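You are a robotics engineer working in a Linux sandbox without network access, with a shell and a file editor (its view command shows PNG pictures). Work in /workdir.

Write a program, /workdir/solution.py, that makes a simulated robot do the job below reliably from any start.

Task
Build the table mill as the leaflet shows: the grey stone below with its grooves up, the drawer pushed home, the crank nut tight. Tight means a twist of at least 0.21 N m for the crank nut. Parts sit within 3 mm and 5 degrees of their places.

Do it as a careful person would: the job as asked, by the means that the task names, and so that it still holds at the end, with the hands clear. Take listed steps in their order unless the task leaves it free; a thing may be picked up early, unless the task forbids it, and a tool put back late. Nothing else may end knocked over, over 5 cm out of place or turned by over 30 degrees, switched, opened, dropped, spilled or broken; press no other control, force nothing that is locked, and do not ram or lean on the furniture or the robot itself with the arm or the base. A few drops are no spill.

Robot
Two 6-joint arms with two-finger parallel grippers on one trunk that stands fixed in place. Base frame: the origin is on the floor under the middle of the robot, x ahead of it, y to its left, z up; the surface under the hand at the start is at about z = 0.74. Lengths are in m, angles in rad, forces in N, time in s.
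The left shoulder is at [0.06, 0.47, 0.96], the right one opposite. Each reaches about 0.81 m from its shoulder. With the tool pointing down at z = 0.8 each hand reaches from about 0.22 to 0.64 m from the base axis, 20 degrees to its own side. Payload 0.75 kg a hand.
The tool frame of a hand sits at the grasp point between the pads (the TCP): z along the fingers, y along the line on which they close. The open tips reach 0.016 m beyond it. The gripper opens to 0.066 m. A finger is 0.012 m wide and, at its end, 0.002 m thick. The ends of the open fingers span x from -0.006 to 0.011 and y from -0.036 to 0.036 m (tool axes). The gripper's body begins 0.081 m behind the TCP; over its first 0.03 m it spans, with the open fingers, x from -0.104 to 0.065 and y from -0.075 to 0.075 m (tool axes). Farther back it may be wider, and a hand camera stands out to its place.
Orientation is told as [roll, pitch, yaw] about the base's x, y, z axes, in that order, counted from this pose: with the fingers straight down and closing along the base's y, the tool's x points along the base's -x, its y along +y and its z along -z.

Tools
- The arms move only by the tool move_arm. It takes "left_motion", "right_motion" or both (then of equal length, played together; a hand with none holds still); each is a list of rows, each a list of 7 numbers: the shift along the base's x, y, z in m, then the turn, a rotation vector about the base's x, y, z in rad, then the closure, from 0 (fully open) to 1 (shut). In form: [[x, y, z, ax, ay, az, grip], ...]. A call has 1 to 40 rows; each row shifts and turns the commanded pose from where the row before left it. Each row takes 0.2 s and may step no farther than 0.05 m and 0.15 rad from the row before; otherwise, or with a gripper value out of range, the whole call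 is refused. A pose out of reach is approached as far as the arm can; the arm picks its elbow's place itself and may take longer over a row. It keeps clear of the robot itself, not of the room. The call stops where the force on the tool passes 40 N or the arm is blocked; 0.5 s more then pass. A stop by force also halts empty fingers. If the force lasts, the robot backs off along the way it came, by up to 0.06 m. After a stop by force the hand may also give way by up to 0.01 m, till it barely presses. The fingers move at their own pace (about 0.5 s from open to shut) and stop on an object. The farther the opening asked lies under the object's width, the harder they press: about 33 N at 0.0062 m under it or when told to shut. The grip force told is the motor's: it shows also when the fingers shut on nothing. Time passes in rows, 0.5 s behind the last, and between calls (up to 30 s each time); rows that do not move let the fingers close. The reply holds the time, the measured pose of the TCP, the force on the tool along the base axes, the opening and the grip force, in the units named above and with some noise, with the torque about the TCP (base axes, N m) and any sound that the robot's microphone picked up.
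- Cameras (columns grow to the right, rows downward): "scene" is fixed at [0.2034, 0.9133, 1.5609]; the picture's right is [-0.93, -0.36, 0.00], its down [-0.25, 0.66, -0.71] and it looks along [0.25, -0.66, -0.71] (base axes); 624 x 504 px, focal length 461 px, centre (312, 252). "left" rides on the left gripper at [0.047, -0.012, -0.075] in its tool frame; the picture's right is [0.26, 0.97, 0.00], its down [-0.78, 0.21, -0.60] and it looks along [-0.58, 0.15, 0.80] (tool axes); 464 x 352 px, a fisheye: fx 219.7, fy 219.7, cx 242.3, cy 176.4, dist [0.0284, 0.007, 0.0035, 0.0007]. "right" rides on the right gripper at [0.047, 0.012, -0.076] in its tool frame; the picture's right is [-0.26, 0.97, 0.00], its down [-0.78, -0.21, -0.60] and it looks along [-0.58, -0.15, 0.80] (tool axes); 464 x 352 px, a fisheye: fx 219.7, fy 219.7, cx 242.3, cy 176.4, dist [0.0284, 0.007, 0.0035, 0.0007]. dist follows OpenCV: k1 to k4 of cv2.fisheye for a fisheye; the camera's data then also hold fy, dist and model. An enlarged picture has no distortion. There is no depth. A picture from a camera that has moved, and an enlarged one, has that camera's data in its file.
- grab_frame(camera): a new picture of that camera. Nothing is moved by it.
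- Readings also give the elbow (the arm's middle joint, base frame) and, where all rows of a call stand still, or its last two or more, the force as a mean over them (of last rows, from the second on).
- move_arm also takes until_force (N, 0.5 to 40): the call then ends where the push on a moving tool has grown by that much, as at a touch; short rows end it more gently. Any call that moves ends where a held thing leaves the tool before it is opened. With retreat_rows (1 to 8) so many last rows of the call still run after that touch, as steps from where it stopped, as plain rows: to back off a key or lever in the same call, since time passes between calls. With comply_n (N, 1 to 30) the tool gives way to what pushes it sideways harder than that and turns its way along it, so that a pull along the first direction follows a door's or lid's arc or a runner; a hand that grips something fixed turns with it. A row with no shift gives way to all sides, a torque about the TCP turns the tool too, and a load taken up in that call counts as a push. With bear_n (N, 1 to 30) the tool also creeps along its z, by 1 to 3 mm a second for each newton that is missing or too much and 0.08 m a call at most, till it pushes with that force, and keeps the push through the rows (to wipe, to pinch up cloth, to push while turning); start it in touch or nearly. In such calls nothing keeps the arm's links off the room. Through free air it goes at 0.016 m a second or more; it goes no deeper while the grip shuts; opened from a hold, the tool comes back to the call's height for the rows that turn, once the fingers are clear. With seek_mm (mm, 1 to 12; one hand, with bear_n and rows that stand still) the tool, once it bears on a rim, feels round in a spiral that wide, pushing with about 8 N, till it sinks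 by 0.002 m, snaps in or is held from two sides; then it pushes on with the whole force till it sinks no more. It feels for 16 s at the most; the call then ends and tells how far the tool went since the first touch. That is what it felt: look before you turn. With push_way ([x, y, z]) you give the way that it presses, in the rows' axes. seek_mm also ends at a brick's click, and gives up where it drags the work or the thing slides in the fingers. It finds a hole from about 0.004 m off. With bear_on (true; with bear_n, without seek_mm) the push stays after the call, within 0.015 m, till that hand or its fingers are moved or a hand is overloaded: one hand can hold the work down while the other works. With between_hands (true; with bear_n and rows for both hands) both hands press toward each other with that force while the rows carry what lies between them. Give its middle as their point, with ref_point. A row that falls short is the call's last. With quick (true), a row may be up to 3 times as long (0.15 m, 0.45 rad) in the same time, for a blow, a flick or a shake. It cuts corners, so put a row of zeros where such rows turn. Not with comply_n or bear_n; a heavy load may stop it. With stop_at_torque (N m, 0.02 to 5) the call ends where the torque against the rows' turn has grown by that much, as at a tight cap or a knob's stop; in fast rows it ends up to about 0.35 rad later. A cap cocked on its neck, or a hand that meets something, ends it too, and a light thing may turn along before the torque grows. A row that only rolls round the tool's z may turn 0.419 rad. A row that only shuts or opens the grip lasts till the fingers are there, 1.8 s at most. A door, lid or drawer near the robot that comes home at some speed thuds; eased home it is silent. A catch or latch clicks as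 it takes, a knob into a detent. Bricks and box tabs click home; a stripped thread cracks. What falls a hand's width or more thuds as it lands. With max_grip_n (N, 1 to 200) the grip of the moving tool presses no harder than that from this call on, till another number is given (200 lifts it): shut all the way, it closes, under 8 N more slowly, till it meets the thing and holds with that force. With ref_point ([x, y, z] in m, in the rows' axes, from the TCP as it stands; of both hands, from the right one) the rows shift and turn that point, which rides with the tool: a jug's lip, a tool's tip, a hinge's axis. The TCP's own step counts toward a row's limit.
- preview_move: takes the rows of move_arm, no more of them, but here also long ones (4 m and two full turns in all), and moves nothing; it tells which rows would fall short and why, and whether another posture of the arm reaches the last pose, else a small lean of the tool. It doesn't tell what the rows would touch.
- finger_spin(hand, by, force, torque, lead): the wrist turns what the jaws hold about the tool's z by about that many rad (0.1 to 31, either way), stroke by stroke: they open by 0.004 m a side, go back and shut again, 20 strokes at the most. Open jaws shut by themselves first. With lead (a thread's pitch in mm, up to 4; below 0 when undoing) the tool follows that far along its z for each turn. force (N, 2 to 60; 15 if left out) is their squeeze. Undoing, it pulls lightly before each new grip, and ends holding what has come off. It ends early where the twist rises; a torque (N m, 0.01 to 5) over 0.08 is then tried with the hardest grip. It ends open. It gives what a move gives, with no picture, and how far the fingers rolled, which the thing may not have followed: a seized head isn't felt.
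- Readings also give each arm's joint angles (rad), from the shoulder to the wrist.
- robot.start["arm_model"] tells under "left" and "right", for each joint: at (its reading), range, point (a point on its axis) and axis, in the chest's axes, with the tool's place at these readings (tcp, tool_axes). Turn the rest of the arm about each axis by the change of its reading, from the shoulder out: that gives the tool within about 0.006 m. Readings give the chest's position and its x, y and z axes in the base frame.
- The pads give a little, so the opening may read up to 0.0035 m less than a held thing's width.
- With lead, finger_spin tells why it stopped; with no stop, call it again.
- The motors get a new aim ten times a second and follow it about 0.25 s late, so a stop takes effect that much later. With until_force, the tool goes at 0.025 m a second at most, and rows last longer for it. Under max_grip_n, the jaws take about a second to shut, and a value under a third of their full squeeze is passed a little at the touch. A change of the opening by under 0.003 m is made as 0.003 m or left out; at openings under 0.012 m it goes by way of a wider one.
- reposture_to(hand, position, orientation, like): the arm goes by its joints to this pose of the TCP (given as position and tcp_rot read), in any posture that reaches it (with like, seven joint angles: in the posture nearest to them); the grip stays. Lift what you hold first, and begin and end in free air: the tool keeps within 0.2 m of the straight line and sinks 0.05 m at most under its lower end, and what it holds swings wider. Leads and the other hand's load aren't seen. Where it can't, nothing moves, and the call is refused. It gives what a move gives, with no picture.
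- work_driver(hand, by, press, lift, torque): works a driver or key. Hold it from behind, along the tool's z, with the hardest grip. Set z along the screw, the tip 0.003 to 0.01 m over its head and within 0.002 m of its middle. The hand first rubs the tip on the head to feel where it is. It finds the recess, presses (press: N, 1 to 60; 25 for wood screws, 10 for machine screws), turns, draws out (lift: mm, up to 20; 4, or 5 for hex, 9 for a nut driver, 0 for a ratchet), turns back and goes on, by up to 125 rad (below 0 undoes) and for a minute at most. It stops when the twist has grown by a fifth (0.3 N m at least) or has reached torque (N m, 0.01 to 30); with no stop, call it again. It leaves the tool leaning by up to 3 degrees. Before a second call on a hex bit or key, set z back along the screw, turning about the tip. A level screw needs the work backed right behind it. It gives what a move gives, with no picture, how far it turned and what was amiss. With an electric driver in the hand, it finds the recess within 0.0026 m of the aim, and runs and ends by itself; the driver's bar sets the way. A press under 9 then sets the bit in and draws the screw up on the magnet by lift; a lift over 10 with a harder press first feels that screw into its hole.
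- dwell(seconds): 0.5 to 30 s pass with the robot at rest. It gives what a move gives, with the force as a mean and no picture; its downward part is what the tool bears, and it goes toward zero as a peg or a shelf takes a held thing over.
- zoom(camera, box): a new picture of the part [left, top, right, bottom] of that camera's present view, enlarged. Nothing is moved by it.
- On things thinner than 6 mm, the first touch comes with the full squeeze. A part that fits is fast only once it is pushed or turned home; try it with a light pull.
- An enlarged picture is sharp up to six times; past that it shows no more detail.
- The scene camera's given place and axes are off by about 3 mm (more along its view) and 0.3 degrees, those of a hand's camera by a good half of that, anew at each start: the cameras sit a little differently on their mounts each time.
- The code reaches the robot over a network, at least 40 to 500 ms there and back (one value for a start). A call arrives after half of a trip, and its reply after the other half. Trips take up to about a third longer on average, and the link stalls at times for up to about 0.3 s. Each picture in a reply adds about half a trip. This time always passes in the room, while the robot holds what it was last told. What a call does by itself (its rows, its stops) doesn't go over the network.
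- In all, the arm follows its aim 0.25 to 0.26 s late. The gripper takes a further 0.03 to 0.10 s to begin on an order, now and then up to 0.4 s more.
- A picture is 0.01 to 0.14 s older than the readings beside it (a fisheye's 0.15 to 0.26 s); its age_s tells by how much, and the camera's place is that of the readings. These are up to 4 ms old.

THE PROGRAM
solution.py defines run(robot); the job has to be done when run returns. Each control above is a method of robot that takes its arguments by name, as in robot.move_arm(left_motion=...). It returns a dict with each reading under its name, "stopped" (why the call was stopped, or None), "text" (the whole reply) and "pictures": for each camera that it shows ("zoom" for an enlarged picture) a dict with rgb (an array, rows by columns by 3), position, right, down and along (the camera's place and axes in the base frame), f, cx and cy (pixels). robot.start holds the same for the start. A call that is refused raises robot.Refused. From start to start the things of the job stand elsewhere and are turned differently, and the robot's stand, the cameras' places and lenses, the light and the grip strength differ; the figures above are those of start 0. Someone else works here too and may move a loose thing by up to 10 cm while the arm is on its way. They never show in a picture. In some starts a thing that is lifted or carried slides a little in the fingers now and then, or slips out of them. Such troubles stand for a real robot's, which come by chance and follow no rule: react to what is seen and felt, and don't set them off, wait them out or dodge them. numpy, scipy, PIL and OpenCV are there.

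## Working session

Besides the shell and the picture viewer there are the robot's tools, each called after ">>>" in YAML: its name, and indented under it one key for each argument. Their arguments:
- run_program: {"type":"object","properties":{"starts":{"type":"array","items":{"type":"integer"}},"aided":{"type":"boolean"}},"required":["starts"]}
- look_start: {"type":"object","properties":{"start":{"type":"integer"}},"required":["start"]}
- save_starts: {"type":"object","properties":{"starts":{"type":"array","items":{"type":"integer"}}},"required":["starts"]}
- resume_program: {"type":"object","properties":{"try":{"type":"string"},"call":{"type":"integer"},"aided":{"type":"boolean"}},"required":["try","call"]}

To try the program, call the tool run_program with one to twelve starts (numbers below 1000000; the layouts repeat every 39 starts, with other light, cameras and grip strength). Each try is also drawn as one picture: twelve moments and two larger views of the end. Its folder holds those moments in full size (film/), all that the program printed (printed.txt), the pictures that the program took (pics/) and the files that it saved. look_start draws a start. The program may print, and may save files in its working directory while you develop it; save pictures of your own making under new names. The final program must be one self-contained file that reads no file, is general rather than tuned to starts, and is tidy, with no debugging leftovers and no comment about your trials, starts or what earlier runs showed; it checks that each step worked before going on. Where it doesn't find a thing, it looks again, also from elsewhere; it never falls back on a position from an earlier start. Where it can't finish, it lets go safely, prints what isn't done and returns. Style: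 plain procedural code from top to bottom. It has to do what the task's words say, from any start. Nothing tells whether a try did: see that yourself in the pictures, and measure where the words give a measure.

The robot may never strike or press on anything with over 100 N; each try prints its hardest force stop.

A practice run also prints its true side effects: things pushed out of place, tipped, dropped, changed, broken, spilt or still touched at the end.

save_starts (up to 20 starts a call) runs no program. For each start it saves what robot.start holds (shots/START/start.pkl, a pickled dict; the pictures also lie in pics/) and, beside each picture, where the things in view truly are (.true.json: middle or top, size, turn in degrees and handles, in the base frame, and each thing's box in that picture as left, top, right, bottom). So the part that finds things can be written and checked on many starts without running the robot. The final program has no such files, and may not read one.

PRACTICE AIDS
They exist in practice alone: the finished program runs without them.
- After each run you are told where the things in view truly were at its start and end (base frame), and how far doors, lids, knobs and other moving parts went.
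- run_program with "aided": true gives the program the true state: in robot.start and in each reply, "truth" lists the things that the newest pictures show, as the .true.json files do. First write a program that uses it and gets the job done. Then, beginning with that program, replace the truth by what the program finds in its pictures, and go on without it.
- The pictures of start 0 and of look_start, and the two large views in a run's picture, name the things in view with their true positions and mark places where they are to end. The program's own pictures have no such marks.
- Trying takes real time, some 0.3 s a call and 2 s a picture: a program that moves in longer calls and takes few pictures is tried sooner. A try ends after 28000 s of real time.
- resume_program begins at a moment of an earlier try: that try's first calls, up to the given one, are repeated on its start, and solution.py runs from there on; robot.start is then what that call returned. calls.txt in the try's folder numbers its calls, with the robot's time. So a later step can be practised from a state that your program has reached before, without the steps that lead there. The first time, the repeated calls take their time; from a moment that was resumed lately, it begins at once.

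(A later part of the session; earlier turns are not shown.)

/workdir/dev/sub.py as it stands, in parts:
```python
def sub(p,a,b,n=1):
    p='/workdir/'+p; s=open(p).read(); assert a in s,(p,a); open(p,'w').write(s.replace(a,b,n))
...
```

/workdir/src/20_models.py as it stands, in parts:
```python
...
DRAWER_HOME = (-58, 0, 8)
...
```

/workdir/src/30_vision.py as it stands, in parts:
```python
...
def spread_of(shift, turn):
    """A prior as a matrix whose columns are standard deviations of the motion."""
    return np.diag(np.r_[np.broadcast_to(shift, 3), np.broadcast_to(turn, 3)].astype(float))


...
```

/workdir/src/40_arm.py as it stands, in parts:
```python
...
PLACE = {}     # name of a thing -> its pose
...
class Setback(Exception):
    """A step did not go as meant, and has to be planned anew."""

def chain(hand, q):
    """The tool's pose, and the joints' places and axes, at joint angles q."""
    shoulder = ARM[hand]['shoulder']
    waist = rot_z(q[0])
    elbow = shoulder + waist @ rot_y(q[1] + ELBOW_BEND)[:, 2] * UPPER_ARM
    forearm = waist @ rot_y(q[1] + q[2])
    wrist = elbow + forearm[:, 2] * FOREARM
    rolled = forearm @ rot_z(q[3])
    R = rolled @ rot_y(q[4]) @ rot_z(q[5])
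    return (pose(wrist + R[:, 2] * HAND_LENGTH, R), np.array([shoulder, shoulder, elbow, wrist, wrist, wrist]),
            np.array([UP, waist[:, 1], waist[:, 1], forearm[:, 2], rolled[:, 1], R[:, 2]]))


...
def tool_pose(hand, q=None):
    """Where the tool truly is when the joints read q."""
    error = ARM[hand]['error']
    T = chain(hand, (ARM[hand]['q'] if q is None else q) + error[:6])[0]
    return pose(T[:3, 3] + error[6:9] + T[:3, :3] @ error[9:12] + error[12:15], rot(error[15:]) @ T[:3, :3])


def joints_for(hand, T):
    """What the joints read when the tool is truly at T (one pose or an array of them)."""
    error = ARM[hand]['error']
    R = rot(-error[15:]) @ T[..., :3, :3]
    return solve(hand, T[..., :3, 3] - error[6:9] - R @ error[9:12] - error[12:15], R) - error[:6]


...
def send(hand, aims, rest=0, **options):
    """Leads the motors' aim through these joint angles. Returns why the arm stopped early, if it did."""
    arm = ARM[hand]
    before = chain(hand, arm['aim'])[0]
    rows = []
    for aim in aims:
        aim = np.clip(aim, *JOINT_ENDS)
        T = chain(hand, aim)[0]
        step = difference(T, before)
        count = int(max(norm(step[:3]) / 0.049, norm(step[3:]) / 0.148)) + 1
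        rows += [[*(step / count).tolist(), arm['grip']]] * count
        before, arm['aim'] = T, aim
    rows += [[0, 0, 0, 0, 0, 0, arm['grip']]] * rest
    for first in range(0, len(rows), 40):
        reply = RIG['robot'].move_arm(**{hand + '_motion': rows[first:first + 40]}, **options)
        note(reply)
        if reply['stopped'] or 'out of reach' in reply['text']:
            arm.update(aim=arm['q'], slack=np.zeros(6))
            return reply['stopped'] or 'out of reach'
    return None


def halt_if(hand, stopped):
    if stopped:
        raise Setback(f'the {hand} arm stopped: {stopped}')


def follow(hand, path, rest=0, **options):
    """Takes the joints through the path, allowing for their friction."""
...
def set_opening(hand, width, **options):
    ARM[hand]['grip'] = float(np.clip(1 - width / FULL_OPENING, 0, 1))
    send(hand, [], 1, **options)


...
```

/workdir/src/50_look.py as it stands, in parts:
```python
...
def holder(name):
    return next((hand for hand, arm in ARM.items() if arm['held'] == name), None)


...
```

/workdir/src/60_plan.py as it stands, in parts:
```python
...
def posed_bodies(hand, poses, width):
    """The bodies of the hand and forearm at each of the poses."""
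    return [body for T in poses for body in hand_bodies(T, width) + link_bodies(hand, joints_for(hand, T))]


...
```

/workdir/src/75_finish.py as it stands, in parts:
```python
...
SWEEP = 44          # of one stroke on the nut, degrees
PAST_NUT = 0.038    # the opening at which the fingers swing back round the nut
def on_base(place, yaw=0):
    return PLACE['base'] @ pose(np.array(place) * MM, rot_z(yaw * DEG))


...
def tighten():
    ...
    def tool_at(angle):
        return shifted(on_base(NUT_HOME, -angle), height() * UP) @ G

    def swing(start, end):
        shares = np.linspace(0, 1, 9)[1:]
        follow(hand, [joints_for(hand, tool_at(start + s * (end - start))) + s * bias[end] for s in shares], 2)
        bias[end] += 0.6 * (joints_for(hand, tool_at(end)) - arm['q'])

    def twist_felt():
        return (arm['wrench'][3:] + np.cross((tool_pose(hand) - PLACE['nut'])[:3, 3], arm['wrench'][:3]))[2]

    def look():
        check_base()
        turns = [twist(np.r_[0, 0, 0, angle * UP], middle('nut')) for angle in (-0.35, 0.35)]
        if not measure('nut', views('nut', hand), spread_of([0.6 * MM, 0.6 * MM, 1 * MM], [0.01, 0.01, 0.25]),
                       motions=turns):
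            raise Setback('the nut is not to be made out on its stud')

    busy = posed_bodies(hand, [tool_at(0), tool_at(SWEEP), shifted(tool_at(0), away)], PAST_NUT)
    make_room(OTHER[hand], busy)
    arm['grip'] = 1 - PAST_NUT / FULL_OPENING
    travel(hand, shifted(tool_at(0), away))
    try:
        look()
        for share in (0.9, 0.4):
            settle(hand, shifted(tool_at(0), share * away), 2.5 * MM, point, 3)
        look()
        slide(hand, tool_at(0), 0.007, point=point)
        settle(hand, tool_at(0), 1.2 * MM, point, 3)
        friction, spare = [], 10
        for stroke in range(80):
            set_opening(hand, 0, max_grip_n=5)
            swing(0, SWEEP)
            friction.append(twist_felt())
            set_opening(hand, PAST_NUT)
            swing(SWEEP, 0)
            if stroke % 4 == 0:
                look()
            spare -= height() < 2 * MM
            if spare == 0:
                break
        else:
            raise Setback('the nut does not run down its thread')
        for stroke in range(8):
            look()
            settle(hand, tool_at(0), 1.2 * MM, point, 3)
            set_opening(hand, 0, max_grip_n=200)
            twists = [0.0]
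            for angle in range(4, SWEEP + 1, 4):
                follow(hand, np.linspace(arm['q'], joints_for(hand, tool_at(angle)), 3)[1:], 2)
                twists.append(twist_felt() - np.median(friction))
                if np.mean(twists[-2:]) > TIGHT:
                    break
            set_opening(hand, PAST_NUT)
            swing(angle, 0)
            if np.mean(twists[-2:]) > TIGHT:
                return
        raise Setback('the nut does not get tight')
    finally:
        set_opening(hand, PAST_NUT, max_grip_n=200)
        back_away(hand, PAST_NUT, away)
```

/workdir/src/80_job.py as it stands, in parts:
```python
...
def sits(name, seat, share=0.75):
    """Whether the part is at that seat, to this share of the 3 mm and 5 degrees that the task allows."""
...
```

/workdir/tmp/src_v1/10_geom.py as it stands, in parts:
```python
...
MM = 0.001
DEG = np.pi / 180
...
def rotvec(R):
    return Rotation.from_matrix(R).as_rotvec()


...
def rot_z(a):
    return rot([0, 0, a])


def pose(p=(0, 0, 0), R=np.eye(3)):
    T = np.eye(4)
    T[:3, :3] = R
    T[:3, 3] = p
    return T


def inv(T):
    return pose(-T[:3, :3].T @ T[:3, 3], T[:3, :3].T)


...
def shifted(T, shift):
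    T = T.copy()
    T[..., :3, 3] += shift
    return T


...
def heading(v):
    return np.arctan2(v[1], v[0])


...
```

```bash
cd /workdir && cat src/80_job.py dev/hooks.py dev/e6.py dev/sub.py
```

```text
# ---------------------------------------------------------------- keeping track

LOOKS = [((0.34, 0.42, 0.96), 0, 0.1, 0), ((0.46, 0.44, 0.96), 0, 0.25, -1.3), ((0.50, 0.24, 0.97), -0.45, 0.45, 0),
         ((0.40, 0.12, 0.98), -1.3, 0.35, 0), ((0.33, 0.20, 0.98), -0.7, 0.0, 1.3)]


def look_round(hand):
    """Takes the hand over its half of the mat, and learns the errors of its camera and arm. Returns the pictures."""
    side, arm, pics = 1 if hand == 'left' else -1, ARM[hand], []
    for k, (p, az, tilt, roll) in enumerate(LOOKS):
        arm['grip'] = 0.0 if k % 2 == 0 else 0.5
        R = rot_z(side * az) @ rot_y(-tilt) @ TOOL_DOWN @ rot_z(side * roll)
        travel(hand, pose(np.multiply(p, [1, side, 1]), R))
        pics.append((snap(hand), arm['width'], arm['q']))
    calibrate_mount(hand, [(pic, width) for pic, width, _ in pics])
    for pic, width, q in pics:
        arm['width'] = width
        take_reading(hand, chain(hand, q)[0])
        pic.update(T=lens_of(hand)['T'], robot=robot_in_view(hand))
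        pic['sure'] = calibrate(pic)
    travel(hand, home(hand))
    return [pic for pic, _, _ in pics if pic['sure']]


def loose():
    return [name for name in STEPS if name in PLACE and name not in RIG['mounted'] and not holder(name)]


def review(names, pics):
    """Measures the parts anew, and forgets the places of those that the pictures don't bear out."""
    for name in names:
        near = [pic for pic in pics if shows(pic, middle(name))]
        if not measure(name, near, lying_prior(name, PLACE[name]), enough=0):
            forget(name)


def search(tiles):
    """Looks for the missing parts in the scene camera's pictures, then with a free hand from nearby."""
    find_in(tiles)
    last_seen = [RIG['lost'].get(name, middle('base')) for name in missing()]
    for centre in sorted(tile_centres(), key=lambda c: min((norm(c - p) for p in last_seen), default=0)):
        free = [hand for hand in ARM if not ARM[hand]['held']]
        hand = min(free, key=lambda h: norm(ARM[h]['shoulder'] - centre))
        spots = grid(centre, 0.7 * TILE, 0.03)
        T = plan_lookout(hand, spots, arm_bodies(OTHER[hand]), np.zeros(3), 0.9) if missing() else None
        if T is not None:
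            ARM[hand]['grip'] = 0.0
            travel(hand, T)
            pic = snap(hand)
            calibrate(pic)
            find_in([dict(pic, areas=[(c, TILE / 2) for c in grid(centre, TILE / 2, TILE)])])


def survey():
    """Finds the base and all parts, and gets to know the cameras and arms."""
    for hand in ARM:
        follow(hand, np.linspace(ARM[hand]['q'], joints_for(hand, home(hand)), 14)[1:])
    PLACE.clear()
    if not find_base():
        raise Setback('the base is not to be seen')
    tiles = scene_tiles()
    calibrate_scene(tiles)
    PLACE.update({f'leg{k + 1}': T for k, T in enumerate(leg_stands()[:4])}, spindle=PLACE['block'])
    find_in(tiles)
    review(loose(), tiles + look_round('left') + look_round('right'))
    search(tiles)


def take_stock():
    """Gets the hands clear, and finds out anew what they hold and where everything is."""
    for hand, arm in ARM.items():
        if arm['held'] and arm['width'] < SHUT:
            forget(arm['held'])
            arm['held'] = None
        for _ in range(4):
            if gap(load_bodies(hand, arm['q']), fixed_bodies(arm['held']), 0.02, True) < 0.015:
                lift(hand, 0.025)
        if not arm['held']:
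            travel(hand, home(hand))
    check_base()
    for hand, arm in ARM.items():
        if arm['held']:
            try:
                check_hold(hand, ['scene'])
            except Setback:
                put_away(hand)
                travel(hand, home(hand))
    tiles = scene_tiles()
    review([name for name in loose() if share_seen('scene', name) > 0.5], tiles)
    search(tiles)


def all_in_place():
    """Whether the loose parts that the scene camera sees still lie where they did."""
    pics = [snap('scene', apply(PLACE['base'], [-0.05, y, 0]), 0.27) for y in (-0.27, 0.27)]
    for name in loose():
        near = [pic for pic in pics if pic and shows(pic, middle(name))]
        if near and share_seen('scene', name) > 0.7:
            prior = lying_prior(name, PLACE[name])
            if (fitted(name, PLACE[name], near, prior, middle(name), 0)[0] < 0.45
                    and not measure(name, views(name, None, ['scene']), prior)):
                return False
    return True


# ---------------------------------------------------------------- the job

def seat_of(name):
    return on_base(STEPS[name][0], -90 if name == 'crank' else 0)


def sits(name, seat, share=0.75):
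    """Whether the part is at that seat, to this share of the 3 mm and 5 degrees that the task allows."""
    centre = MESH[kind(name)]['centre']
    off = difference(PLACE[name] @ pose(centre), seat @ pose(centre))
    fold = FOLD[kind(name)]
    yaw = 0 if fold == ROUND else wrap(heading((inv(seat) @ PLACE[name])[:3, 0]), 2 * np.pi / fold)
    return norm(off[:3] * [1, 1, 0.7]) < share * 3 * MM and np.hypot(yaw, lean(PLACE[name])) < share * 5 * DEG


def bearer_offset(name, seat):
    """How far aside of the seat the tips stand over which the part has to go."""
    if name not in BEARERS:
        return 0
    things, height = BEARERS[name]
    return (np.mean([apply(PLACE[thing], height * MM * UP) for thing in things], 0) - seat[:3, 3]) * [1, 1, 0]


def mount(name):
    """Gets the part onto its seat, by way of the other hand or of a stop on the mat if need be."""
    clear, entry = np.array(STEPS[name][1:]) * MM
    if not all_in_place():
        take_stock()
    tries = 0
    for _ in range(12):
        if name not in PLACE:
            raise Setback(f'the {kind(name)} is not to be found')
        seat, hand = seat_of(name), holder(name)
        seats, rise = seat @ twins(name), clear + 0.02
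        if hand is None:
            if sits(name, seat, 0.7 + 0.1 * tries + 0.1 * RIG['whim']) or name == 'nut' and on_stud():
                return
            taking = plan_fetching(name, seats, rise)[1]
            if taking is None:
                raise Setback(f'no hand can get at the {kind(name)}')
            take(name, taking, max(0.045, rise * (norm((PLACE[name] - seat)[:2, 3]) < 0.02)))
            continue
        cost, plan = plan_setting(hand, name, seats, rise)
        other, passing = plan_passing(hand, name, finishing(name, seats, rise)) if cost > 12 else (np.inf, None)
        if other < cost and 'taking' in passing:
            hand_over(hand, passing)
        elif other < cost:
            set_down(hand, passing, *[dict(leg=15, spindle=25).get(kind(name), 5) * MM] * 2)
        elif plan:
            set_down(hand, plan, clear, entry, bearer_offset(name, seat))
            tries += not holder(name)
            check_base()
        else:
            put_away(hand)
            take_stock()
    raise Setback(f'the {kind(name)} does not come to sit right')


def on_stud():
    off = (PLACE['nut'] - on_base(NUT_HOME))[:3, 3]
    return norm(off[:2]) < 2.5 * MM and off[2] < 11 * MM and lean(PLACE['nut']) < 0.1


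def on_runners():
    x, y, z = (inv(on_base(DRAWER_HOME)) @ PLACE['drawer'])[:3, 3]
    return not holder('drawer') and sits('drawer', shifted(on_base(DRAWER_HOME), x * PLACE['base'][:3, 0]), 1.2)


def fit_drawer():
    if 'drawer' not in PLACE or not on_runners():
        mount('drawer')
    for tries in range(3):
        push_drawer()
        if sits('drawer', on_base(DRAWER_HOME), 0.7 + 0.1 * tries):
            return
    raise Setback('the drawer does not go home')


def persist(step, *names):
    """Tries a step until it works, taking stock after each setback. Returns whether it did."""
    for attempt in range(9):
        RIG['whim'] = 0.5 * attempt
        try:
            if attempt and step is not survey:
                take_stock()
            step(*names)
            return True
        except (Setback, RIG['robot'].Refused) as setback:
            print(f'Trying anew: {setback}.')
    return False


def build():
    """Builds the mill in the leaflet's order. Returns what is left undone."""
    if not persist(survey):
        return list(STEPS)
    for name in STEPS:
        if not (persist(fit_drawer) if name == 'drawer' else persist(mount, name)):
            return [other for other in STEPS if other not in RIG['mounted']]
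        RIG['mounted'].append(name)
    return [] if persist(tighten) else ['tightening the nut']


def run(robot):
    connect(robot)
    undone = build()
    for hand, arm in ARM.items():
        with suppress(Setback, robot.Refused):
            if arm['held']:
                put_away(hand)
            travel(hand, home(hand))
    print('Not done: ' + ', '.join(undone) + '.' if undone else 'The mill is built and its nut is tight.')


# ---- development hooks
import os, sys, time, pickle, copy, traceback
os.makedirs('dbg', exist_ok=True)
np.set_printoptions(precision=1, suppress=True, linewidth=200)
cv2.setNumThreads(1)
DEV = dict(n=0, t=0.0, log=open('log.txt', 'w'), depth=0, k=0, cpu=time.process_time())
def fmt(x): return '[' + ' '.join(f'{v:.1f}'.replace('-0.0', '0').replace('.0', '') for v in x) + ']' if isinstance(x, np.ndarray) and x.ndim == 1 else str(x)
def log(*a):
    DEV['log'].write(f"[{DEV['n']} {DEV['t']:.0f} {time.process_time() - DEV['cpu']:.0f}]" + ' ' * DEV['depth'] + ' ' + ' '.join(' '.join(map(fmt, a)).split()) + '\n'); DEV['log'].flush()
class Proxy:
    def __init__(s, r): s.r = r; s.start = r.start; s.Refused = r.Refused
    def __getattr__(s, name):
        f = getattr(s.r, name)
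        def call(**k):
            r = f(**k); DEV['n'] += 1; DEV['t'] = r.get('t', DEV['t'])
            if name not in ('grab_frame', 'zoom'):
                extra = [l for l in r['text'].split('\n') if l and not l.startswith(('t:', 'left_', 'right_', 'chest')) and 'joints allow' not in l]
                if extra or r['stopped']: log('REPLY', r['stopped'], extra)
            if DEV.get('until', 1e9) < DEV['t']: raise RuntimeError('time')
            return r
        return call
def traced(name, show=None, state=False):
    f = globals()[name]
    def g(*a, **k):
        if state: save_state(name)
        log('>', name, *[x for x in a if isinstance(x, (str, float, int))]); DEV['depth'] += 1
        try: r = f(*a, **k)
        except Setback as e: log('! Setback', e); raise
        finally: DEV['depth'] -= 1
        if show: log('<', name, show(r, *a, **k))
        return r
    globals()[name] = g
def flat(t): return [y for x in t for y in flat(x)] if isinstance(t, tuple) else [t]
def quiet(name, show):
    f = globals()[name]
    def g(*a, **k):
        n = DEV['n']; r = f(*a, **k); log(name, f"({DEV['n'] - n})", *flat(show(r, *a, **k))); return r
    globals()[name] = g
def save_state(tag):
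    rig = {k: v for k, v in RIG.items() if k not in ('robot', 'scene')}
    slim = lambda p: {k: v for k, v in p.items() if k in ('T', 'f', 'dist', 'c', 'valid', 'robot') and k != 'robot'}
    pickle.dump(dict(ARM={h: dict(a, lens=slim(a['lens'])) for h, a in ARM.items()}, PLACE=PLACE, RIG=dict(rig, scene=slim(RIG['scene']))), open(f"dbg/state_{DEV['n']}.pkl", 'wb'))
def overlay(pic, bodies, others, tag, crop=None):
    im = np.clip(255 * (pic['rgb'] / 255) ** 0.8, 0, 255).astype(np.uint8)
    im = cv2.resize(im, None, fx=2, fy=2, interpolation=cv2.INTER_CUBIC)
    for B, O, col in ((others, bodies, (0, 200, 255)), (bodies, others, (0, 255, 0))):
        if B:
            u = ((project(pic, outline(pic, B, O, gap=2, most=1500)[0]) + .5) * 2).astype(int)
            ok = (u[:, 0] >= 0) & (u[:, 1] >= 0) & (u[:, 0] < im.shape[1]) & (u[:, 1] < im.shape[0]); im[u[ok, 1], u[ok, 0]] = col
    if pic.get('camera') != 'scene': im = im[::-1, ::-1]
    cv2.imwrite(f"dbg/{DEV['n']:04d}_{tag}_{pic.get('camera')}.jpg", im[..., ::-1], [1, 85])
_picture = picture
def picture(d): return dict(_picture(d), rgb=d['rgb'])
_align = align
def align(*a, **k):
    DEV['fit'] = _align(*a, **k); return DEV['fit']
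_measure = measure
def measure(name, pics, prior, *a, **k):
    T0 = PLACE[name]; c = MESH[kind(name)]['centre']; r = _measure(name, pics, prior, *a, **k); T = PLACE[name]
    each = [refine([p], [(MESH[kind(name)], T)], all_but(name), apply(T0, c), prior * 1e-3, np.zeros(prior.shape[1]), (1,), 300) for p in pics]
    score = sum(e['support'] for e in each) / max(1, sum(e['count'] for e in each))
    log('measure', name, r, f"score {score:.2f}", ' '.join(f"{p['camera'][0]}:{e['score']:.2f}/{e['count']}" for p, e in list(zip(pics, each))[:4]), 'moved', difference(T @ pose(c), T0 @ pose(c)) * 1e3)
    if DRAW or not r or score < 0.52:
        for p in pics[:3]: overlay(p, [(MESH[kind(name)], T)], all_but(name), name)
    if name in STEPS and norm((T - seat_of(name))[:2, 3]) < 0.01: log('  OFF', name, difference(T, seat_of(name))[:5] * 1e3, 'yaw', round(np.degrees(wrap(heading((inv(seat_of(name)) @ T)[:3, 0]), 2 * np.pi / FOLD[kind(name)])), 1), holder(name) or 'free')
    return r
_calibrate = calibrate
def calibrate(pic, *a):
    h = pic['camera']; T0 = tool_pose(h); r = _calibrate(pic, *a); f = DEV['fit']
    log('calibrate', h, r, f"score {f['score']:.2f}/{f['count']}", difference(tool_pose(h), T0) * 1e3, 'r', ARM[h]['error'][12:] * 1e3)
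    if not r: overlay(pic, all_but(), [], 'cal')
    return r
_send = send
def send(hand, aims, rest=0, **o):
    r = _send(hand, aims, rest, **o); a = ARM[hand]
    print(hand, a['held'], *np.r_[a['q'], a['aim'], a['slack'], a['wrench'], a['width']].round(4), file=DEV.setdefault('j', open('joints.txt', 'a')), flush=True)
    return r
def tilt_of(T): return round(np.degrees(np.arccos(-T[2, 2])))
DRAW = False
quiet('settle', lambda r, h, T, within=0, point=(0, 0, 0), *a, **k: (h, miss(h, T, point) * 1e3))
quiet('slide', lambda r, h, T, stride=0, push=0, point=(0, 0, 0), *a, **k: (h, f'left {r * 1e3:.1f}', miss(h, T, point) * 1e3, ARM[h]['wrench'][:3]))
quiet('travel', lambda r, h, T: (h, miss(h, T, (0, 0, 0)) * 1e3))
quiet('relax', lambda r, h, *a: (h, ARM[h]['wrench'][:3]))
quiet('set_opening', lambda r, h, w, **k: (h, f"{w * 1e3:.1f} -> {ARM[h]['width'] * 1e3:.1f}"))
quiet('calibrate_mount', lambda r, h, s: (h, difference(ARM[h]['mount'], ARM[h]['told_mount']) * 1e3, DEV['fit']['score']))
quiet('plan_fetching', lambda r, name, *a: (name, round(r[0], 1), r[1] and (r[1]['hand'], 'tilt', tilt_of(PLACE[name] @ r[1]['G']), 'camz', round((PLACE[name] @ r[1]['G'])[2, 0], 2), 'w', round(r[1]['width'] * 1e3, 1), 'at', r[1]['G'][:3, 3] * 1e3)))
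_check_base = check_base
def check_base():
    T = PLACE['base']; _check_base(); log('check_base', f"{DEV['fit']['score']:.2f}/{DEV['fit']['count']}", difference(PLACE['base'], T)[[0, 1, 5]] * 1e3)
_accept = accept
def accept(found, least):
    _accept(found, least)
    for name in sorted({f[2] for f in found}):
        log('finds', name, name in PLACE, *[f"{s:.2f}@{(apply(T, MESH[kind(name)]['centre'])[:2] * 1e3).round()}" for s, T, n in sorted(found, key=lambda f: -f[0]) if n == name][:5])
for _n in ('survey', 'take', 'hand_over', 'set_down', 'push_drawer', 'tighten', 'take_stock', 'put_away'): traced(_n, state=_n != 'survey')
quiet('all_in_place', lambda r: r)
quiet('plan_strokes', lambda r: (r[0], 'tilt', tilt_of(r[1]), 'az', round(np.degrees(heading(r[1][:3, 2]))), 'camz', round(r[1][2, 0], 2)))
_follow = follow
def follow(hand, path, rest=0, **o):
    _follow(hand, path, rest, **o); a = ARM[hand]
    if rest == 2: log('swing', len(path), 'az', round(np.degrees(heading(tool_pose(hand)[:3, 2]))), 'TZ', round((a['wrench'][3:] + np.cross((tool_pose(hand) - PLACE['nut'])[:3, 3], a['wrench'][:3]))[2], 2), 'w', round(a['width'] * 1e3, 1), (tool_pose(hand) - PLACE['nut'])[:3, 3] * 1e3, a['wrench'][:3])
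traced('mount', state=True)
_print = print
def print(*a, **k):
    if 'file' not in k: log('PRINT', *a)
    _print(*a, **k)
QUIET = True
_run = run
def run(robot):
    try: (main if 'main' in globals() else _run)(Proxy(robot))
    except Exception: log(traceback.format_exc()); _print(traceback.format_exc()[-300:])
    import resource; save_state('end'); log('END', 'MB', resource.getrusage(0).ru_maxrss // 1024)
def restore(robot, path):
    s = pickle.load(open(path, 'rb')); ARM.update(s['ARM']); PLACE.update(s['PLACE']); RIG.update(mounted=[], lost={}, whim=0.0); RIG.update(s['RIG'], robot=robot); DEV['n'] = int(path.split('_')[-1][:-4])
def main(robot):
    restore(robot, '/workdir/runs/025_start0/dbg/state_1098.pkl')
    RIG['mounted'] = list(STEPS)[:-1]
    persist(mount, 'nut'); RIG['mounted'].append('nut'); persist(tighten)
    for hand in ARM: travel(hand, home(hand))
def sub(p,a,b,n=1):
    p='/workdir/'+p; s=open(p).read(); assert a in s,(p,a); open(p,'w').write(s.replace(a,b,n))
def cut(p,a,b,new):
    p='/workdir/'+p; s=open(p).read(); i=s.index(a); j=len(s) if b is None else s.index(b,i); open(p,'w').write(s[:i]+new+s[j:])
```

```bash
cd /workdir && ls runs | tail -5 && grep -n "REPLY\|Setback\|PRINT" runs/031*/log.txt | cut -c1-260 | head -20; grep -n "swing\|set_opening" runs/031*/log.txt | sed -n 1,30p | cut -c1-160; tail -32 runs/031*/log.txt | cut -c1-180
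```

```text
027_start0
028_start0
029_start0
030_start0
031_start0
160:[1247 1786 13]  REPLY stopped in row 8 (right hand): the held thing left the tool; the commanded pose is now the measured one ['stopped in row 8 (right hand): the held thing left the tool; the commanded pose is now the measured one']
165:[1254 1796 13]  ! Setback the right arm stopped: stopped in row 8 (right hand): the held thing left the tool; the commanded pose is now the measured one
166:[1254 1796 13] PRINT Trying anew: the right arm stopped: stopped in row 8 (right hand): the held thing left the tool; the commanded pose is now the measured one.
199:[1288 1846 16]  REPLY stopped in row 3 (right hand): the held thing left the tool; the commanded pose is now the measured one ['stopped in row 3 (right hand): the held thing left the tool; the commanded pose is now the measured one']
204:[1295 1855 16]  ! Setback the right arm stopped: stopped in row 3 (right hand): the held thing left the tool; the commanded pose is now the measured one
205:[1295 1855 16] PRINT Trying anew: the right arm stopped: stopped in row 3 (right hand): the held thing left the tool; the commanded pose is now the measured one.
15:[1112 1555 2]   set_opening (1) right 0.0 -> 25.2
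40:[1137 1592 9]   set_opening (1) right 36.2 -> 36.0
63:[1160 1618 11]  set_opening (1) right 0.0 -> 27.4
64:[1161 1621 11]  swing 8 az 25 TZ 0.14 w 25.6 [-3.5 -1.5 24.9] [-5.2 -8.6 0]
65:[1162 1622 11]  set_opening (1) right 38.0 -> 37.8
66:[1163 1625 11]  swing 8 az 72 TZ -0.03 w 37.8 [-3.9 -2.1 28] [-13.5 -11.9 -0.1]
71:[1166 1628 12]  set_opening (1) right 0.0 -> 26.6
72:[1167 1631 12]  swing 8 az 24 TZ 0.16 w 25.9 [-4.1 -1.7 27.5] [-7.5 -12.2 -3.4]
73:[1168 1632 12]  set_opening (1) right 38.0 -> 37.8
74:[1169 1635 12]  swing 8 az 70 TZ -0.07 w 37.8 [-1.2 -0.5 29.1] [-11.4 -9.8 0.2]
75:[1170 1636 12]  set_opening (1) right 0.0 -> 27.7
76:[1171 1640 12]  swing 8 az 24 TZ 0.13 w 25.6 [-2.9 -1 28.8] [-9.5 -13.6 0.1]
77:[1172 1641 12]  set_opening (1) right 38.0 -> 37.8
78:[1173 1644 12]  swing 8 az 69 TZ -0.1 w 37.8 [-2.1 -2.8 22.1] [-10.4 -9.2 0.2]
79:[1174 1645 12]  set_opening (1) right 0.0 -> 28.8
80:[1175 1648 12]  swing 8 az 24 TZ 0.15 w 26.3 [-2.9 -1.2 23.2] [-10.1 -14.7 0]
81:[1176 1649 12]  set_opening (1) right 38.0 -> 38.5
82:[1177 1652 12]  swing 8 az 69 TZ -0.09 w 38.5 [-0.4 -2.1 28.2] [-8.9 -7.7 0.7]
83:[1178 1654 12]  set_opening (1) right 0.0 -> 29.2
84:[1179 1657 12]  swing 8 az 23 TZ 0.1 w 27.4 [-2.1 -0.8 28.7] [-6.9 -9.7 0.1]
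85:[1180 1658 12]  set_opening (1) right 38.0 -> 38.5
86:[1181 1661 12]  swing 8 az 68 TZ -0.11 w 38.5 [-1.4 -2.8 23.8] [-13.5 -11.9 0]
91:[1184 1663 12]  set_opening (1) right 0.0 -> 29.5
92:[1185 1666 12]  swing 8 az 25 TZ 0.21 w 29.5 [-3.6 -1.4 24.9] [-10.1 -13.3 -0.3]
93:[1186 1667 12]  set_opening (1) right 38.0 -> 37.4
94:[1187 1670 12]  swing 8 az 68 TZ -0.09 w 37.4 [-2.3 -1.2 28] [-12.6 -11.6 -0.2]
95:[1188 1672 12]  set_opening (1) right 0.0 -> 25.9
96:[1189 1675 12]  swing 8 az 24 TZ 0.21 w 25.9 [-2.8 -0.9 27.6] [-8 -11.9 -1.2]
97:[1190 1676 12]  set_opening (1) right 38.0 -> 37.8
98:[1191 1678 12]  swing 8 az 68 TZ -0.14 w 37.8 [-0.5 -3.1 25.2] [-13.2 -11.6 -0.1]
[1464 2170 25]  set_opening (1) right 38.0 -> 37.8
[1465 2172 25]  swing 8 az 68 TZ -0.13 w 37.8 [-0.3 -2.3 27.2] [-11.4 -10.1 0.2]
[1466 2172 25]  check_base 0.63/700 [0.1 0 -0.2]
[1467 2172 25]  calibrate right True score 0.58/700 [-0.2 0.4 0.2 -2.4 -1 -1] r [-0.2 0.3 0.2 -2.4 -1 -1]
[1467 2172 26]  measure nut True score 0.63 r:0.63/142 moved [0.2 0.2 -0.2 3.2 -0.5 479.9]
[1467 2172 26]  OFF nut [0.2 -0.2 -6.9 -31.5 -2.2] yaw -7.7 free
[1468 2175 26]  set_opening (1) right 0.0 -> 28.8
[1469 2178 26]  swing 8 az 25 TZ 0.21 w 29.5 [-4.5 -1.4 25.5] [-11.1 -13.7 -0.1]
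[1470 2179 26]  set_opening (1) right 38.0 -> 37.8
[1471 2182 26]  swing 8 az 68 TZ -0.06 w 37.8 [-4.1 -1.3 27.7] [-11.1 -9.9 0.4]
[1472 2182 26]  check_base 0.65/700 [-0.1 0 -0.4]
[1473 2182 26]  calibrate right True score 0.59/700 [-0.1 0.3 -0.1 -1.1 -2.3 -0.9] r [-0.1 0.3 -0.1 -1.2 -2.3 -0.9]
[1473 2182 26]  measure nut True score 0.64 r:0.64/139 moved [-0.1 0.1 0 3.5 3 44.5]
[1473 2182 26]  OFF nut [0.1 -0.1 -6.9 -26.3 -4.4] yaw -5.1 free
[1476 2186 26]  settle (3) right [0.4 1.2 1.2 5 1.6 -2.3]
[1477 2187 26]  set_opening (1) right 0.0 -> 28.1
[1478 2189 26]  swing 2 az 64 TZ 0.01 w 27.4 [-1.4 -3.8 25.1] [11.1 9.6 1.3]
[1479 2190 26]  swing 2 az 59 TZ -0.0 w 26.3 [-1.6 -2.9 25.3] [11.9 10.6 0.2]
[1480 2192 26]  swing 2 az 56 TZ 0.01 w 25.6 [-1.7 -2.5 25.3] [13.8 12.6 -0.1]
[1481 2194 26]  swing 2 az 51 TZ 0.34 w 25.2 [-2.2 -2.8 25.3] [14.3 13.2 -0.1]
[1482 2195 26]  swing 2 az 48 TZ 0.39 w 25.2 [-2.8 -2.9 25.5] [-0.3 -2.6 -3.3]
[1483 2197 26]  swing 2 az 43 TZ 0.55 w 25.2 [-4.1 -3.2 25.5] [0.1 -2.1 -2.6]
[1484 2198 26]  swing 2 az 40 TZ 0.66 w 25.6 [-4.4 -2.9 25.3] [-7.7 -11.4 0.1]
[1485 2199 26]  set_opening (1) right 38.0 -> 38.5
[1486 2202 26]  swing 8 az 69 TZ -0.03 w 38.5 [-5.5 -0.3 26.9] [-12.8 -12 0.3]
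[1487 2203 26]  set_opening (1) right 38.0 -> 38.5
[1488 2204 26]  set_opening (1) right 38.0 -> 38.5
[1491 2208 26]  slide (3) right left -1.3 [-0.2 0.9 -1.1 13.2 -13 -4] [-2.6 -2.7 -4.3]
[1493 2211 26]  slide (2) right left -0.5 [-0.8 -0.6 -0.7 18 -19.2 -15.5] [1.7 1.8 -3.5]
[1494 2212 26] travel (1) left [-1.4 -0.4 0.1 -3.4 -5.9 -3.8]
[1495 2218 26] travel (1) right [-5.6 0.8 -13.2 -29.2 24.7 8.6]
[1495 2218 26] END MB 196
```

```bash
cd /workdir && cat > tmp/ed.py <<'EOF'
exec(open('dev/sub.py').read())
sub('src/40_arm.py', '''def chain(hand, q):''', '''class Slip(Setback):
    """The fingers lost what they gripped."""


def chain(hand, q):''')
sub('src/40_arm.py', '''        raise Setback(f'the {hand} arm stopped: {stopped}')''',
 '''        raise (Slip if 'left the tool' in stopped else Setback)(f'the {hand} arm {stopped.split(";")[0]}')''')
sub('src/40_arm.py', "return reply['stopped'] or 'out of reach'", "return reply['stopped'] or 'is at the end of its reach'")
sub('src/75_finish.py', '''    def swing(start, end):
        shares = np.linspace(0, 1, 9)[1:]
        follow(hand, [joints_for(hand, tool_at(start + s * (end - start))) + s * bias[end] for s in shares], 2)
        bias[end] += 0.6 * (joints_for(hand, tool_at(end)) - arm['q'])
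''', '''    def swing(end):
        start = -rotvec((tool_pose(hand) @ inv(tool_at(0)))[:3, :3])[2] / DEG
        shares = np.linspace(0, 1, 9)[1:]
        with suppress(Slip):
            follow(hand, [joints_for(hand, tool_at(start + s * (end - start))) + s * bias[end] for s in shares], 2)
            bias[end] += 0.6 * (joints_for(hand, tool_at(end)) - arm['q'])
''')
sub('src/75_finish.py', '''spread_of([0.6 * MM, 0.6 * MM, 1 * MM], [0.01, 0.01, 0.25]),''', '''spread_of([0.6 * MM, 0.6 * MM, 1 * MM], [0, 0, 0.25]),''')
sub('src/75_finish.py', '''    busy = posed_bodies(hand, [tool_at(0), tool_at(SWEEP), shifted''', '''    PLACE['nut'] = pose(PLACE['nut'][:3, 3], rot_z(heading(PLACE['nut'][:3, 0])))
    busy = posed_bodies(hand, [tool_at(0), tool_at(SWEEP), shifted''')
sub('src/75_finish.py', '''            set_opening(hand, 0, max_grip_n=5)
            swing(0, SWEEP)
            friction.append(twist_felt())
            set_opening(hand, PAST_NUT)
            swing(SWEEP, 0)''', '''            set_opening(hand, 0, max_grip_n=6)
            swing(SWEEP)
            friction.append(twist_felt())
            set_opening(hand, PAST_NUT)
            swing(0)''')
sub('src/75_finish.py', "range(80)", "range(120)")
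sub('src/75_finish.py', "np.median(friction)", "np.percentile(friction, 25)")
sub('src/75_finish.py', "swing(angle, 0)", "swing(0)")
sub('src/80_job.py', '''    x, y, z = (inv(on_base(DRAWER_HOME)) @ PLACE['drawer'])[:3, 3]
    return not holder('drawer') and sits('drawer', shifted(on_base(DRAWER_HOME), x * PLACE['base'][:3, 0]), 1.2)''',
'''    out = (inv(on_base(DRAWER_HOME)) @ PLACE['drawer'])[0, 3]
    return not holder('drawer') and -0.08 < out < 0.01 and sits('drawer', on_base(DRAWER_HOME) @ pose([out, 0, 0]), 1.2)''')
EOF
python3 tmp/ed.py && ./build.sh
```

```text
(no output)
```

>>> run_program:
  starts: [0,3,8,12]

```text
start 0: the program ran to its end; ended at 1506 s after 993 calls; force stops 1, the hardest at 51 N; side effects: quern leg1 on the floor; quern leg2 on the floor; picture: runs/032_start0/film.png
truly, at the start (base frame, m): flour drawer middle [0.305, -0.043, 0.768], turned 116.0 degrees; bed stone middle [0.597, 0.356, 0.764], turned -52.0 degrees; mill spindle middle [0.35, 0.52, 0.784], turned -90.0 degrees; iron rynd middle [0.296, 0.436, 0.759], turned 98.0 degrees; runner stone middle [0.424, 0.34, 0.767], turned 158.0 degrees; stone case middle [0.54, 0.53, 0.789], turned -103.0 degrees; brass damsel middle [0.393, 0.47, 0.779], turned 149.0 degrees; turned leg middle [0.35, -0.165, 0.817], turned -90.0 degrees; turned leg middle [0.35, -0.215, 0.817], turned -90.0 degrees; turned leg middle [0.35, -0.265, 0.817], turned -90.0 degrees; turned leg middle [0.35, -0.315, 0.817], turned -90.0 degrees; hopper frame middle [0.521, -0.32, 0.758], turned 8.0 degrees; mill hopper middle [0.627, -0.109, 0.788], turned -151.0 degrees; hopper lid middle [0.455, -0.075, 0.767], turned -90.0 degrees; crank handle middle [0.292, 0.558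, 0.775], turned 65.0 degrees; crank nut middle [0.36, 0.025, 0.761], turned -90.0 degrees
truly, at the end (base frame, m): flour drawer middle [0.363, -0.119, 0.805], turned 2.0 degrees; bed stone middle [0.355, 0.013, 0.84], turned 31.0 degrees; mill spindle middle [0.357, 0.03, 0.854], turned -171.0 degrees; iron rynd middle [0.362, 0.048, 0.863], turned -151.0 degrees; runner stone middle [0.339, 0.221, 0.788], turned 134.0 degrees; stone case middle [0.338, 0.216, 0.789], turned 52.0 degrees; brass damsel middle [0.347, 0.185, 0.771], turned -126.0 degrees; turned leg middle [0.464, 0.232, 0.817], turned 158.0 degrees; turned leg middle [0.276, -0.827, 0.009], turned 4.0 degrees; turned leg middle [0.35, -0.315, 0.817], turned -90.0 degrees; hopper frame middle [0.523, -0.347, 0.758], turned 28.0 degrees; mill hopper middle [0.627, -0.109, 0.788], turned -151.0 degrees; hopper lid middle [0.472, -0.201, 0.767], turned -80.0 degrees; crank handle middle [0.292, 0.558, 0.775], turned 65.0 degrees
Trying anew: the leg is not where it should be.
Trying anew: there is no clear way for the left arm.
Trying anew: the leg is not where it should be.
Trying anew: no hand can get at the leg.
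Trying anew: no hand can get at the leg.
Trying anew: no hand can get at the leg.
Trying anew: no hand can get at the leg.
Trying anew: no hand can get at the leg.
Trying anew: no hand can get at the leg.
Not done: leg3, leg4, frame, hopper, crank, lid, nut.

start 3: the program ran to its end; ended at 875 s after 687 calls; force stops 0; side effects: none; picture: runs/032_start3/film.png
truly, at the start (base frame, m): flour drawer middle [0.315, -0.078, 0.768], turned 89.0 degrees; bed stone middle [0.581, 0.32, 0.764], turned -73.0 degrees; mill spindle middle [0.35, 0.52, 0.784], turned -90.0 degrees; iron rynd middle [0.467, 0.449, 0.759], turned 73.0 degrees; runner stone middle [0.415, 0.335, 0.767], turned -90.0 degrees; stone case middle [0.606, 0.496, 0.789], turned 28.0 degrees; brass damsel middle [0.378, 0.481, 0.779], turned -88.0 degrees; turned leg middle [0.35, -0.165, 0.817], turned -90.0 degrees; turned leg middle [0.35, -0.215, 0.817], turned -90.0 degrees; turned leg middle [0.35, -0.265, 0.817], turned -90.0 degrees; turned leg middle [0.35, -0.315, 0.817], turned -90.0 degrees; hopper frame middle [0.588, -0.273, 0.758], turned 28.0 degrees; mill hopper middle [0.565, -0.105, 0.788], turned -90.0 degrees; hopper lid middle [0.455, -0.075, 0.767], turned -90.0 degrees; crank handle middle [0.312, 0.249, 0.775], turned 111.0 degrees; crank nut middle [0.36, 0.025, 0.761], turned -90.0 degrees
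truly, at the end (base frame, m): flour drawer middle [0.466, 0.155, 0.776], turned -90.0 degrees; iron rynd middle [0.524, 0.155, 0.843], turned 158.0 degrees; runner stone middle [0.524, 0.155, 0.853], turned 14.0 degrees; stone case middle [0.525, 0.154, 0.849], turned 0.0 degrees; brass damsel middle [0.525, 0.154, 0.877], turned 109.0 degrees; turned leg middle [0.701, -0.035, 0.749], turned -129.0 degrees; turned leg middle [0.35, -0.215, 0.817], turned -90.0 degrees; turned leg middle [0.35, -0.265, 0.817], turned -90.0 degrees; turned leg middle [0.35, -0.315, 0.817], turned -90.0 degrees; hopper frame middle [0.588, -0.273, 0.758], turned 28.0 degrees; mill hopper middle [0.565, -0.105, 0.788], turned -90.0 degrees; hopper lid middle [0.455, -0.075, 0.767], turned -90.0 degrees; crank handle middle [0.312, 0.249, 0.775], turned 111.0 degrees; crank nut middle [0.36, 0.025, 0.761], turned -90.0 degrees
Trying anew: the leg is not where it should be.
Trying anew: no hand can get at the leg.
Trying anew: no hand can get at the leg.
Trying anew: no hand can get at the leg.
Trying anew: no hand can get at the leg.
Trying anew: no hand can get at the leg.
Trying anew: no hand can get at the leg.
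Trying anew: no hand can get at the leg.
Trying anew: no hand can get at the leg.
Not done: leg1, leg2, leg3, leg4, frame, hopper, crank, lid, nut.

start 8: the program ran to its end; ended at 1585 s after 1200 calls; force stops 1, the hardest at 40 N; side effects: none; picture: runs/032_start8/film.png
truly, at the start (base frame, m): flour drawer middle [0.334, -0.156, 0.768], turned -80.0 degrees; bed stone middle [0.596, 0.303, 0.764], turned -62.0 degrees; mill spindle middle [0.35, 0.47, 0.784], turned -90.0 degrees; iron rynd middle [0.297, 0.441, 0.759], turned -101.0 degrees; runner stone middle [0.444, 0.256, 0.767], turned 0.0 degrees; stone case middle [0.551, 0.482, 0.789], turned 83.0 degrees; brass damsel middle [0.397, 0.522, 0.779], turned 12.0 degrees; turned leg middle [0.35, -0.215, 0.817], turned -90.0 degrees; turned leg middle [0.35, -0.265, 0.817], turned -90.0 degrees; turned leg middle [0.35, -0.315, 0.817], turned -90.0 degrees; turned leg middle [0.35, -0.365, 0.817], turned -90.0 degrees; hopper frame middle [0.561, -0.322, 0.758], turned 84.0 degrees; mill hopper middle [0.598, -0.152, 0.788], turned 167.0 degrees; hopper lid middle [0.455, -0.125, 0.767], turned -90.0 degrees; crank handle middle [0.326, 0.283, 0.775], turned -157.0 degrees; crank nut middle [0.36, -0.025, 0.761], turned -90.0 degrees
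truly, at the end (base frame, m): flour drawer middle [0.467, 0.106, 0.776], turned -90.0 degrees; stone case middle [0.525, 0.106, 0.849], turned 90.0 degrees; turned leg middle [0.563, 0.023, 0.873], turned -12.0 degrees; turned leg middle [0.594, 0.173, 0.862], turned -90.0 degrees; turned leg middle [0.457, 0.173, 0.862], turned 15.0 degrees; turned leg middle [0.453, 0.037, 0.862], turned 27.0 degrees; hopper frame middle [0.493, 0.09, 0.932], turned 79.0 degrees; mill hopper middle [0.598, -0.152, 0.788], turned 167.0 degrees; hopper lid middle [0.455, -0.125, 0.767], turned -90.0 degrees; crank handle middle [0.326, 0.283, 0.775], turned -157.0 degrees; crank nut middle [0.36, -0.025, 0.761], turned -90.0 degrees
Trying anew: the left hand missed the bed.
Trying anew: the frame is not where it should be.
Trying anew: the frame is not where it should be.
Trying anew: the frame is not where it should be.
Trying anew: the frame is not where it should be.
Trying anew: the frame has moved.
Trying anew: the frame has moved.
Trying anew: the frame has moved.
Trying anew: the frame has moved.
Trying anew: the frame has moved.
Not done: frame, hopper, crank, lid, nut.

start 12: the program ran to its end; ended at 2742 s after 1638 calls; force stops 1, the hardest at 40 N; side effects: none; picture: runs/032_start12/film.png
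truly, at the start (base frame, m): flour drawer middle [0.348, -0.08, 0.768], turned -90.0 degrees; bed stone middle [0.595, 0.325, 0.764], turned 50.0 degrees; mill spindle middle [0.35, 0.52, 0.784], turned -90.0 degrees; iron rynd middle [0.274, 0.109, 0.757], turned -178.0 degrees; runner stone middle [0.428, 0.383, 0.767], turned 27.0 degrees; stone case middle [0.534, 0.553, 0.789], turned -4.0 degrees; brass damsel middle [0.334, 0.226, 0.779], turned -76.0 degrees; turned leg middle [0.35, -0.165, 0.817], turned -90.0 degrees; turned leg middle [0.35, -0.215, 0.817], turned -90.0 degrees; turned leg middle [0.35, -0.265, 0.817], turned -90.0 degrees; turned leg middle [0.35, -0.315, 0.817], turned -90.0 degrees; hopper frame middle [0.459, -0.32, 0.758], turned 175.0 degrees; mill hopper middle [0.625, -0.166, 0.788], turned 76.0 degrees; hopper lid middle [0.455, -0.075, 0.767], turned -90.0 degrees; crank handle middle [0.39, 0.576, 0.775], turned -24.0 degrees; crank nut middle [0.36, 0.025, 0.761], turned -90.0 degrees
truly, at the end (base frame, m): flour drawer middle [0.464, 0.15, 0.776], turned -86.0 degrees; runner stone middle [0.524, 0.154, 0.853], turned -106.0 degrees; stone case middle [0.523, 0.152, 0.849], turned 3.0 degrees; turned leg middle [0.586, 0.224, 0.862], turned -74.0 degrees; turned leg middle [0.45, 0.216, 0.862], turned 15.0 degrees; turned leg middle [0.459, 0.08, 0.862], turned 31.0 degrees; hopper frame middle [0.523, 0.152, 0.918], turned -86.0 degrees; mill hopper middle [0.523, 0.151, 0.946], turned -177.0 degrees; hopper lid middle [0.523, 0.15, 0.99], turned -87.0 degrees; crank handle middle [0.536, 0.004, 0.841], turned -62.0 degrees; crank nut middle [0.531, 0.013, 0.841], turned -131.0 degrees
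Trying anew: the left arm stopped in row 4 (left hand): the held thing left the tool.
Trying anew: the right arm stopped in row 4 (right hand): the force on the tool passed its limit at 40 N (the readings are from after the stop).
The mill is built and its nut is tight.
```

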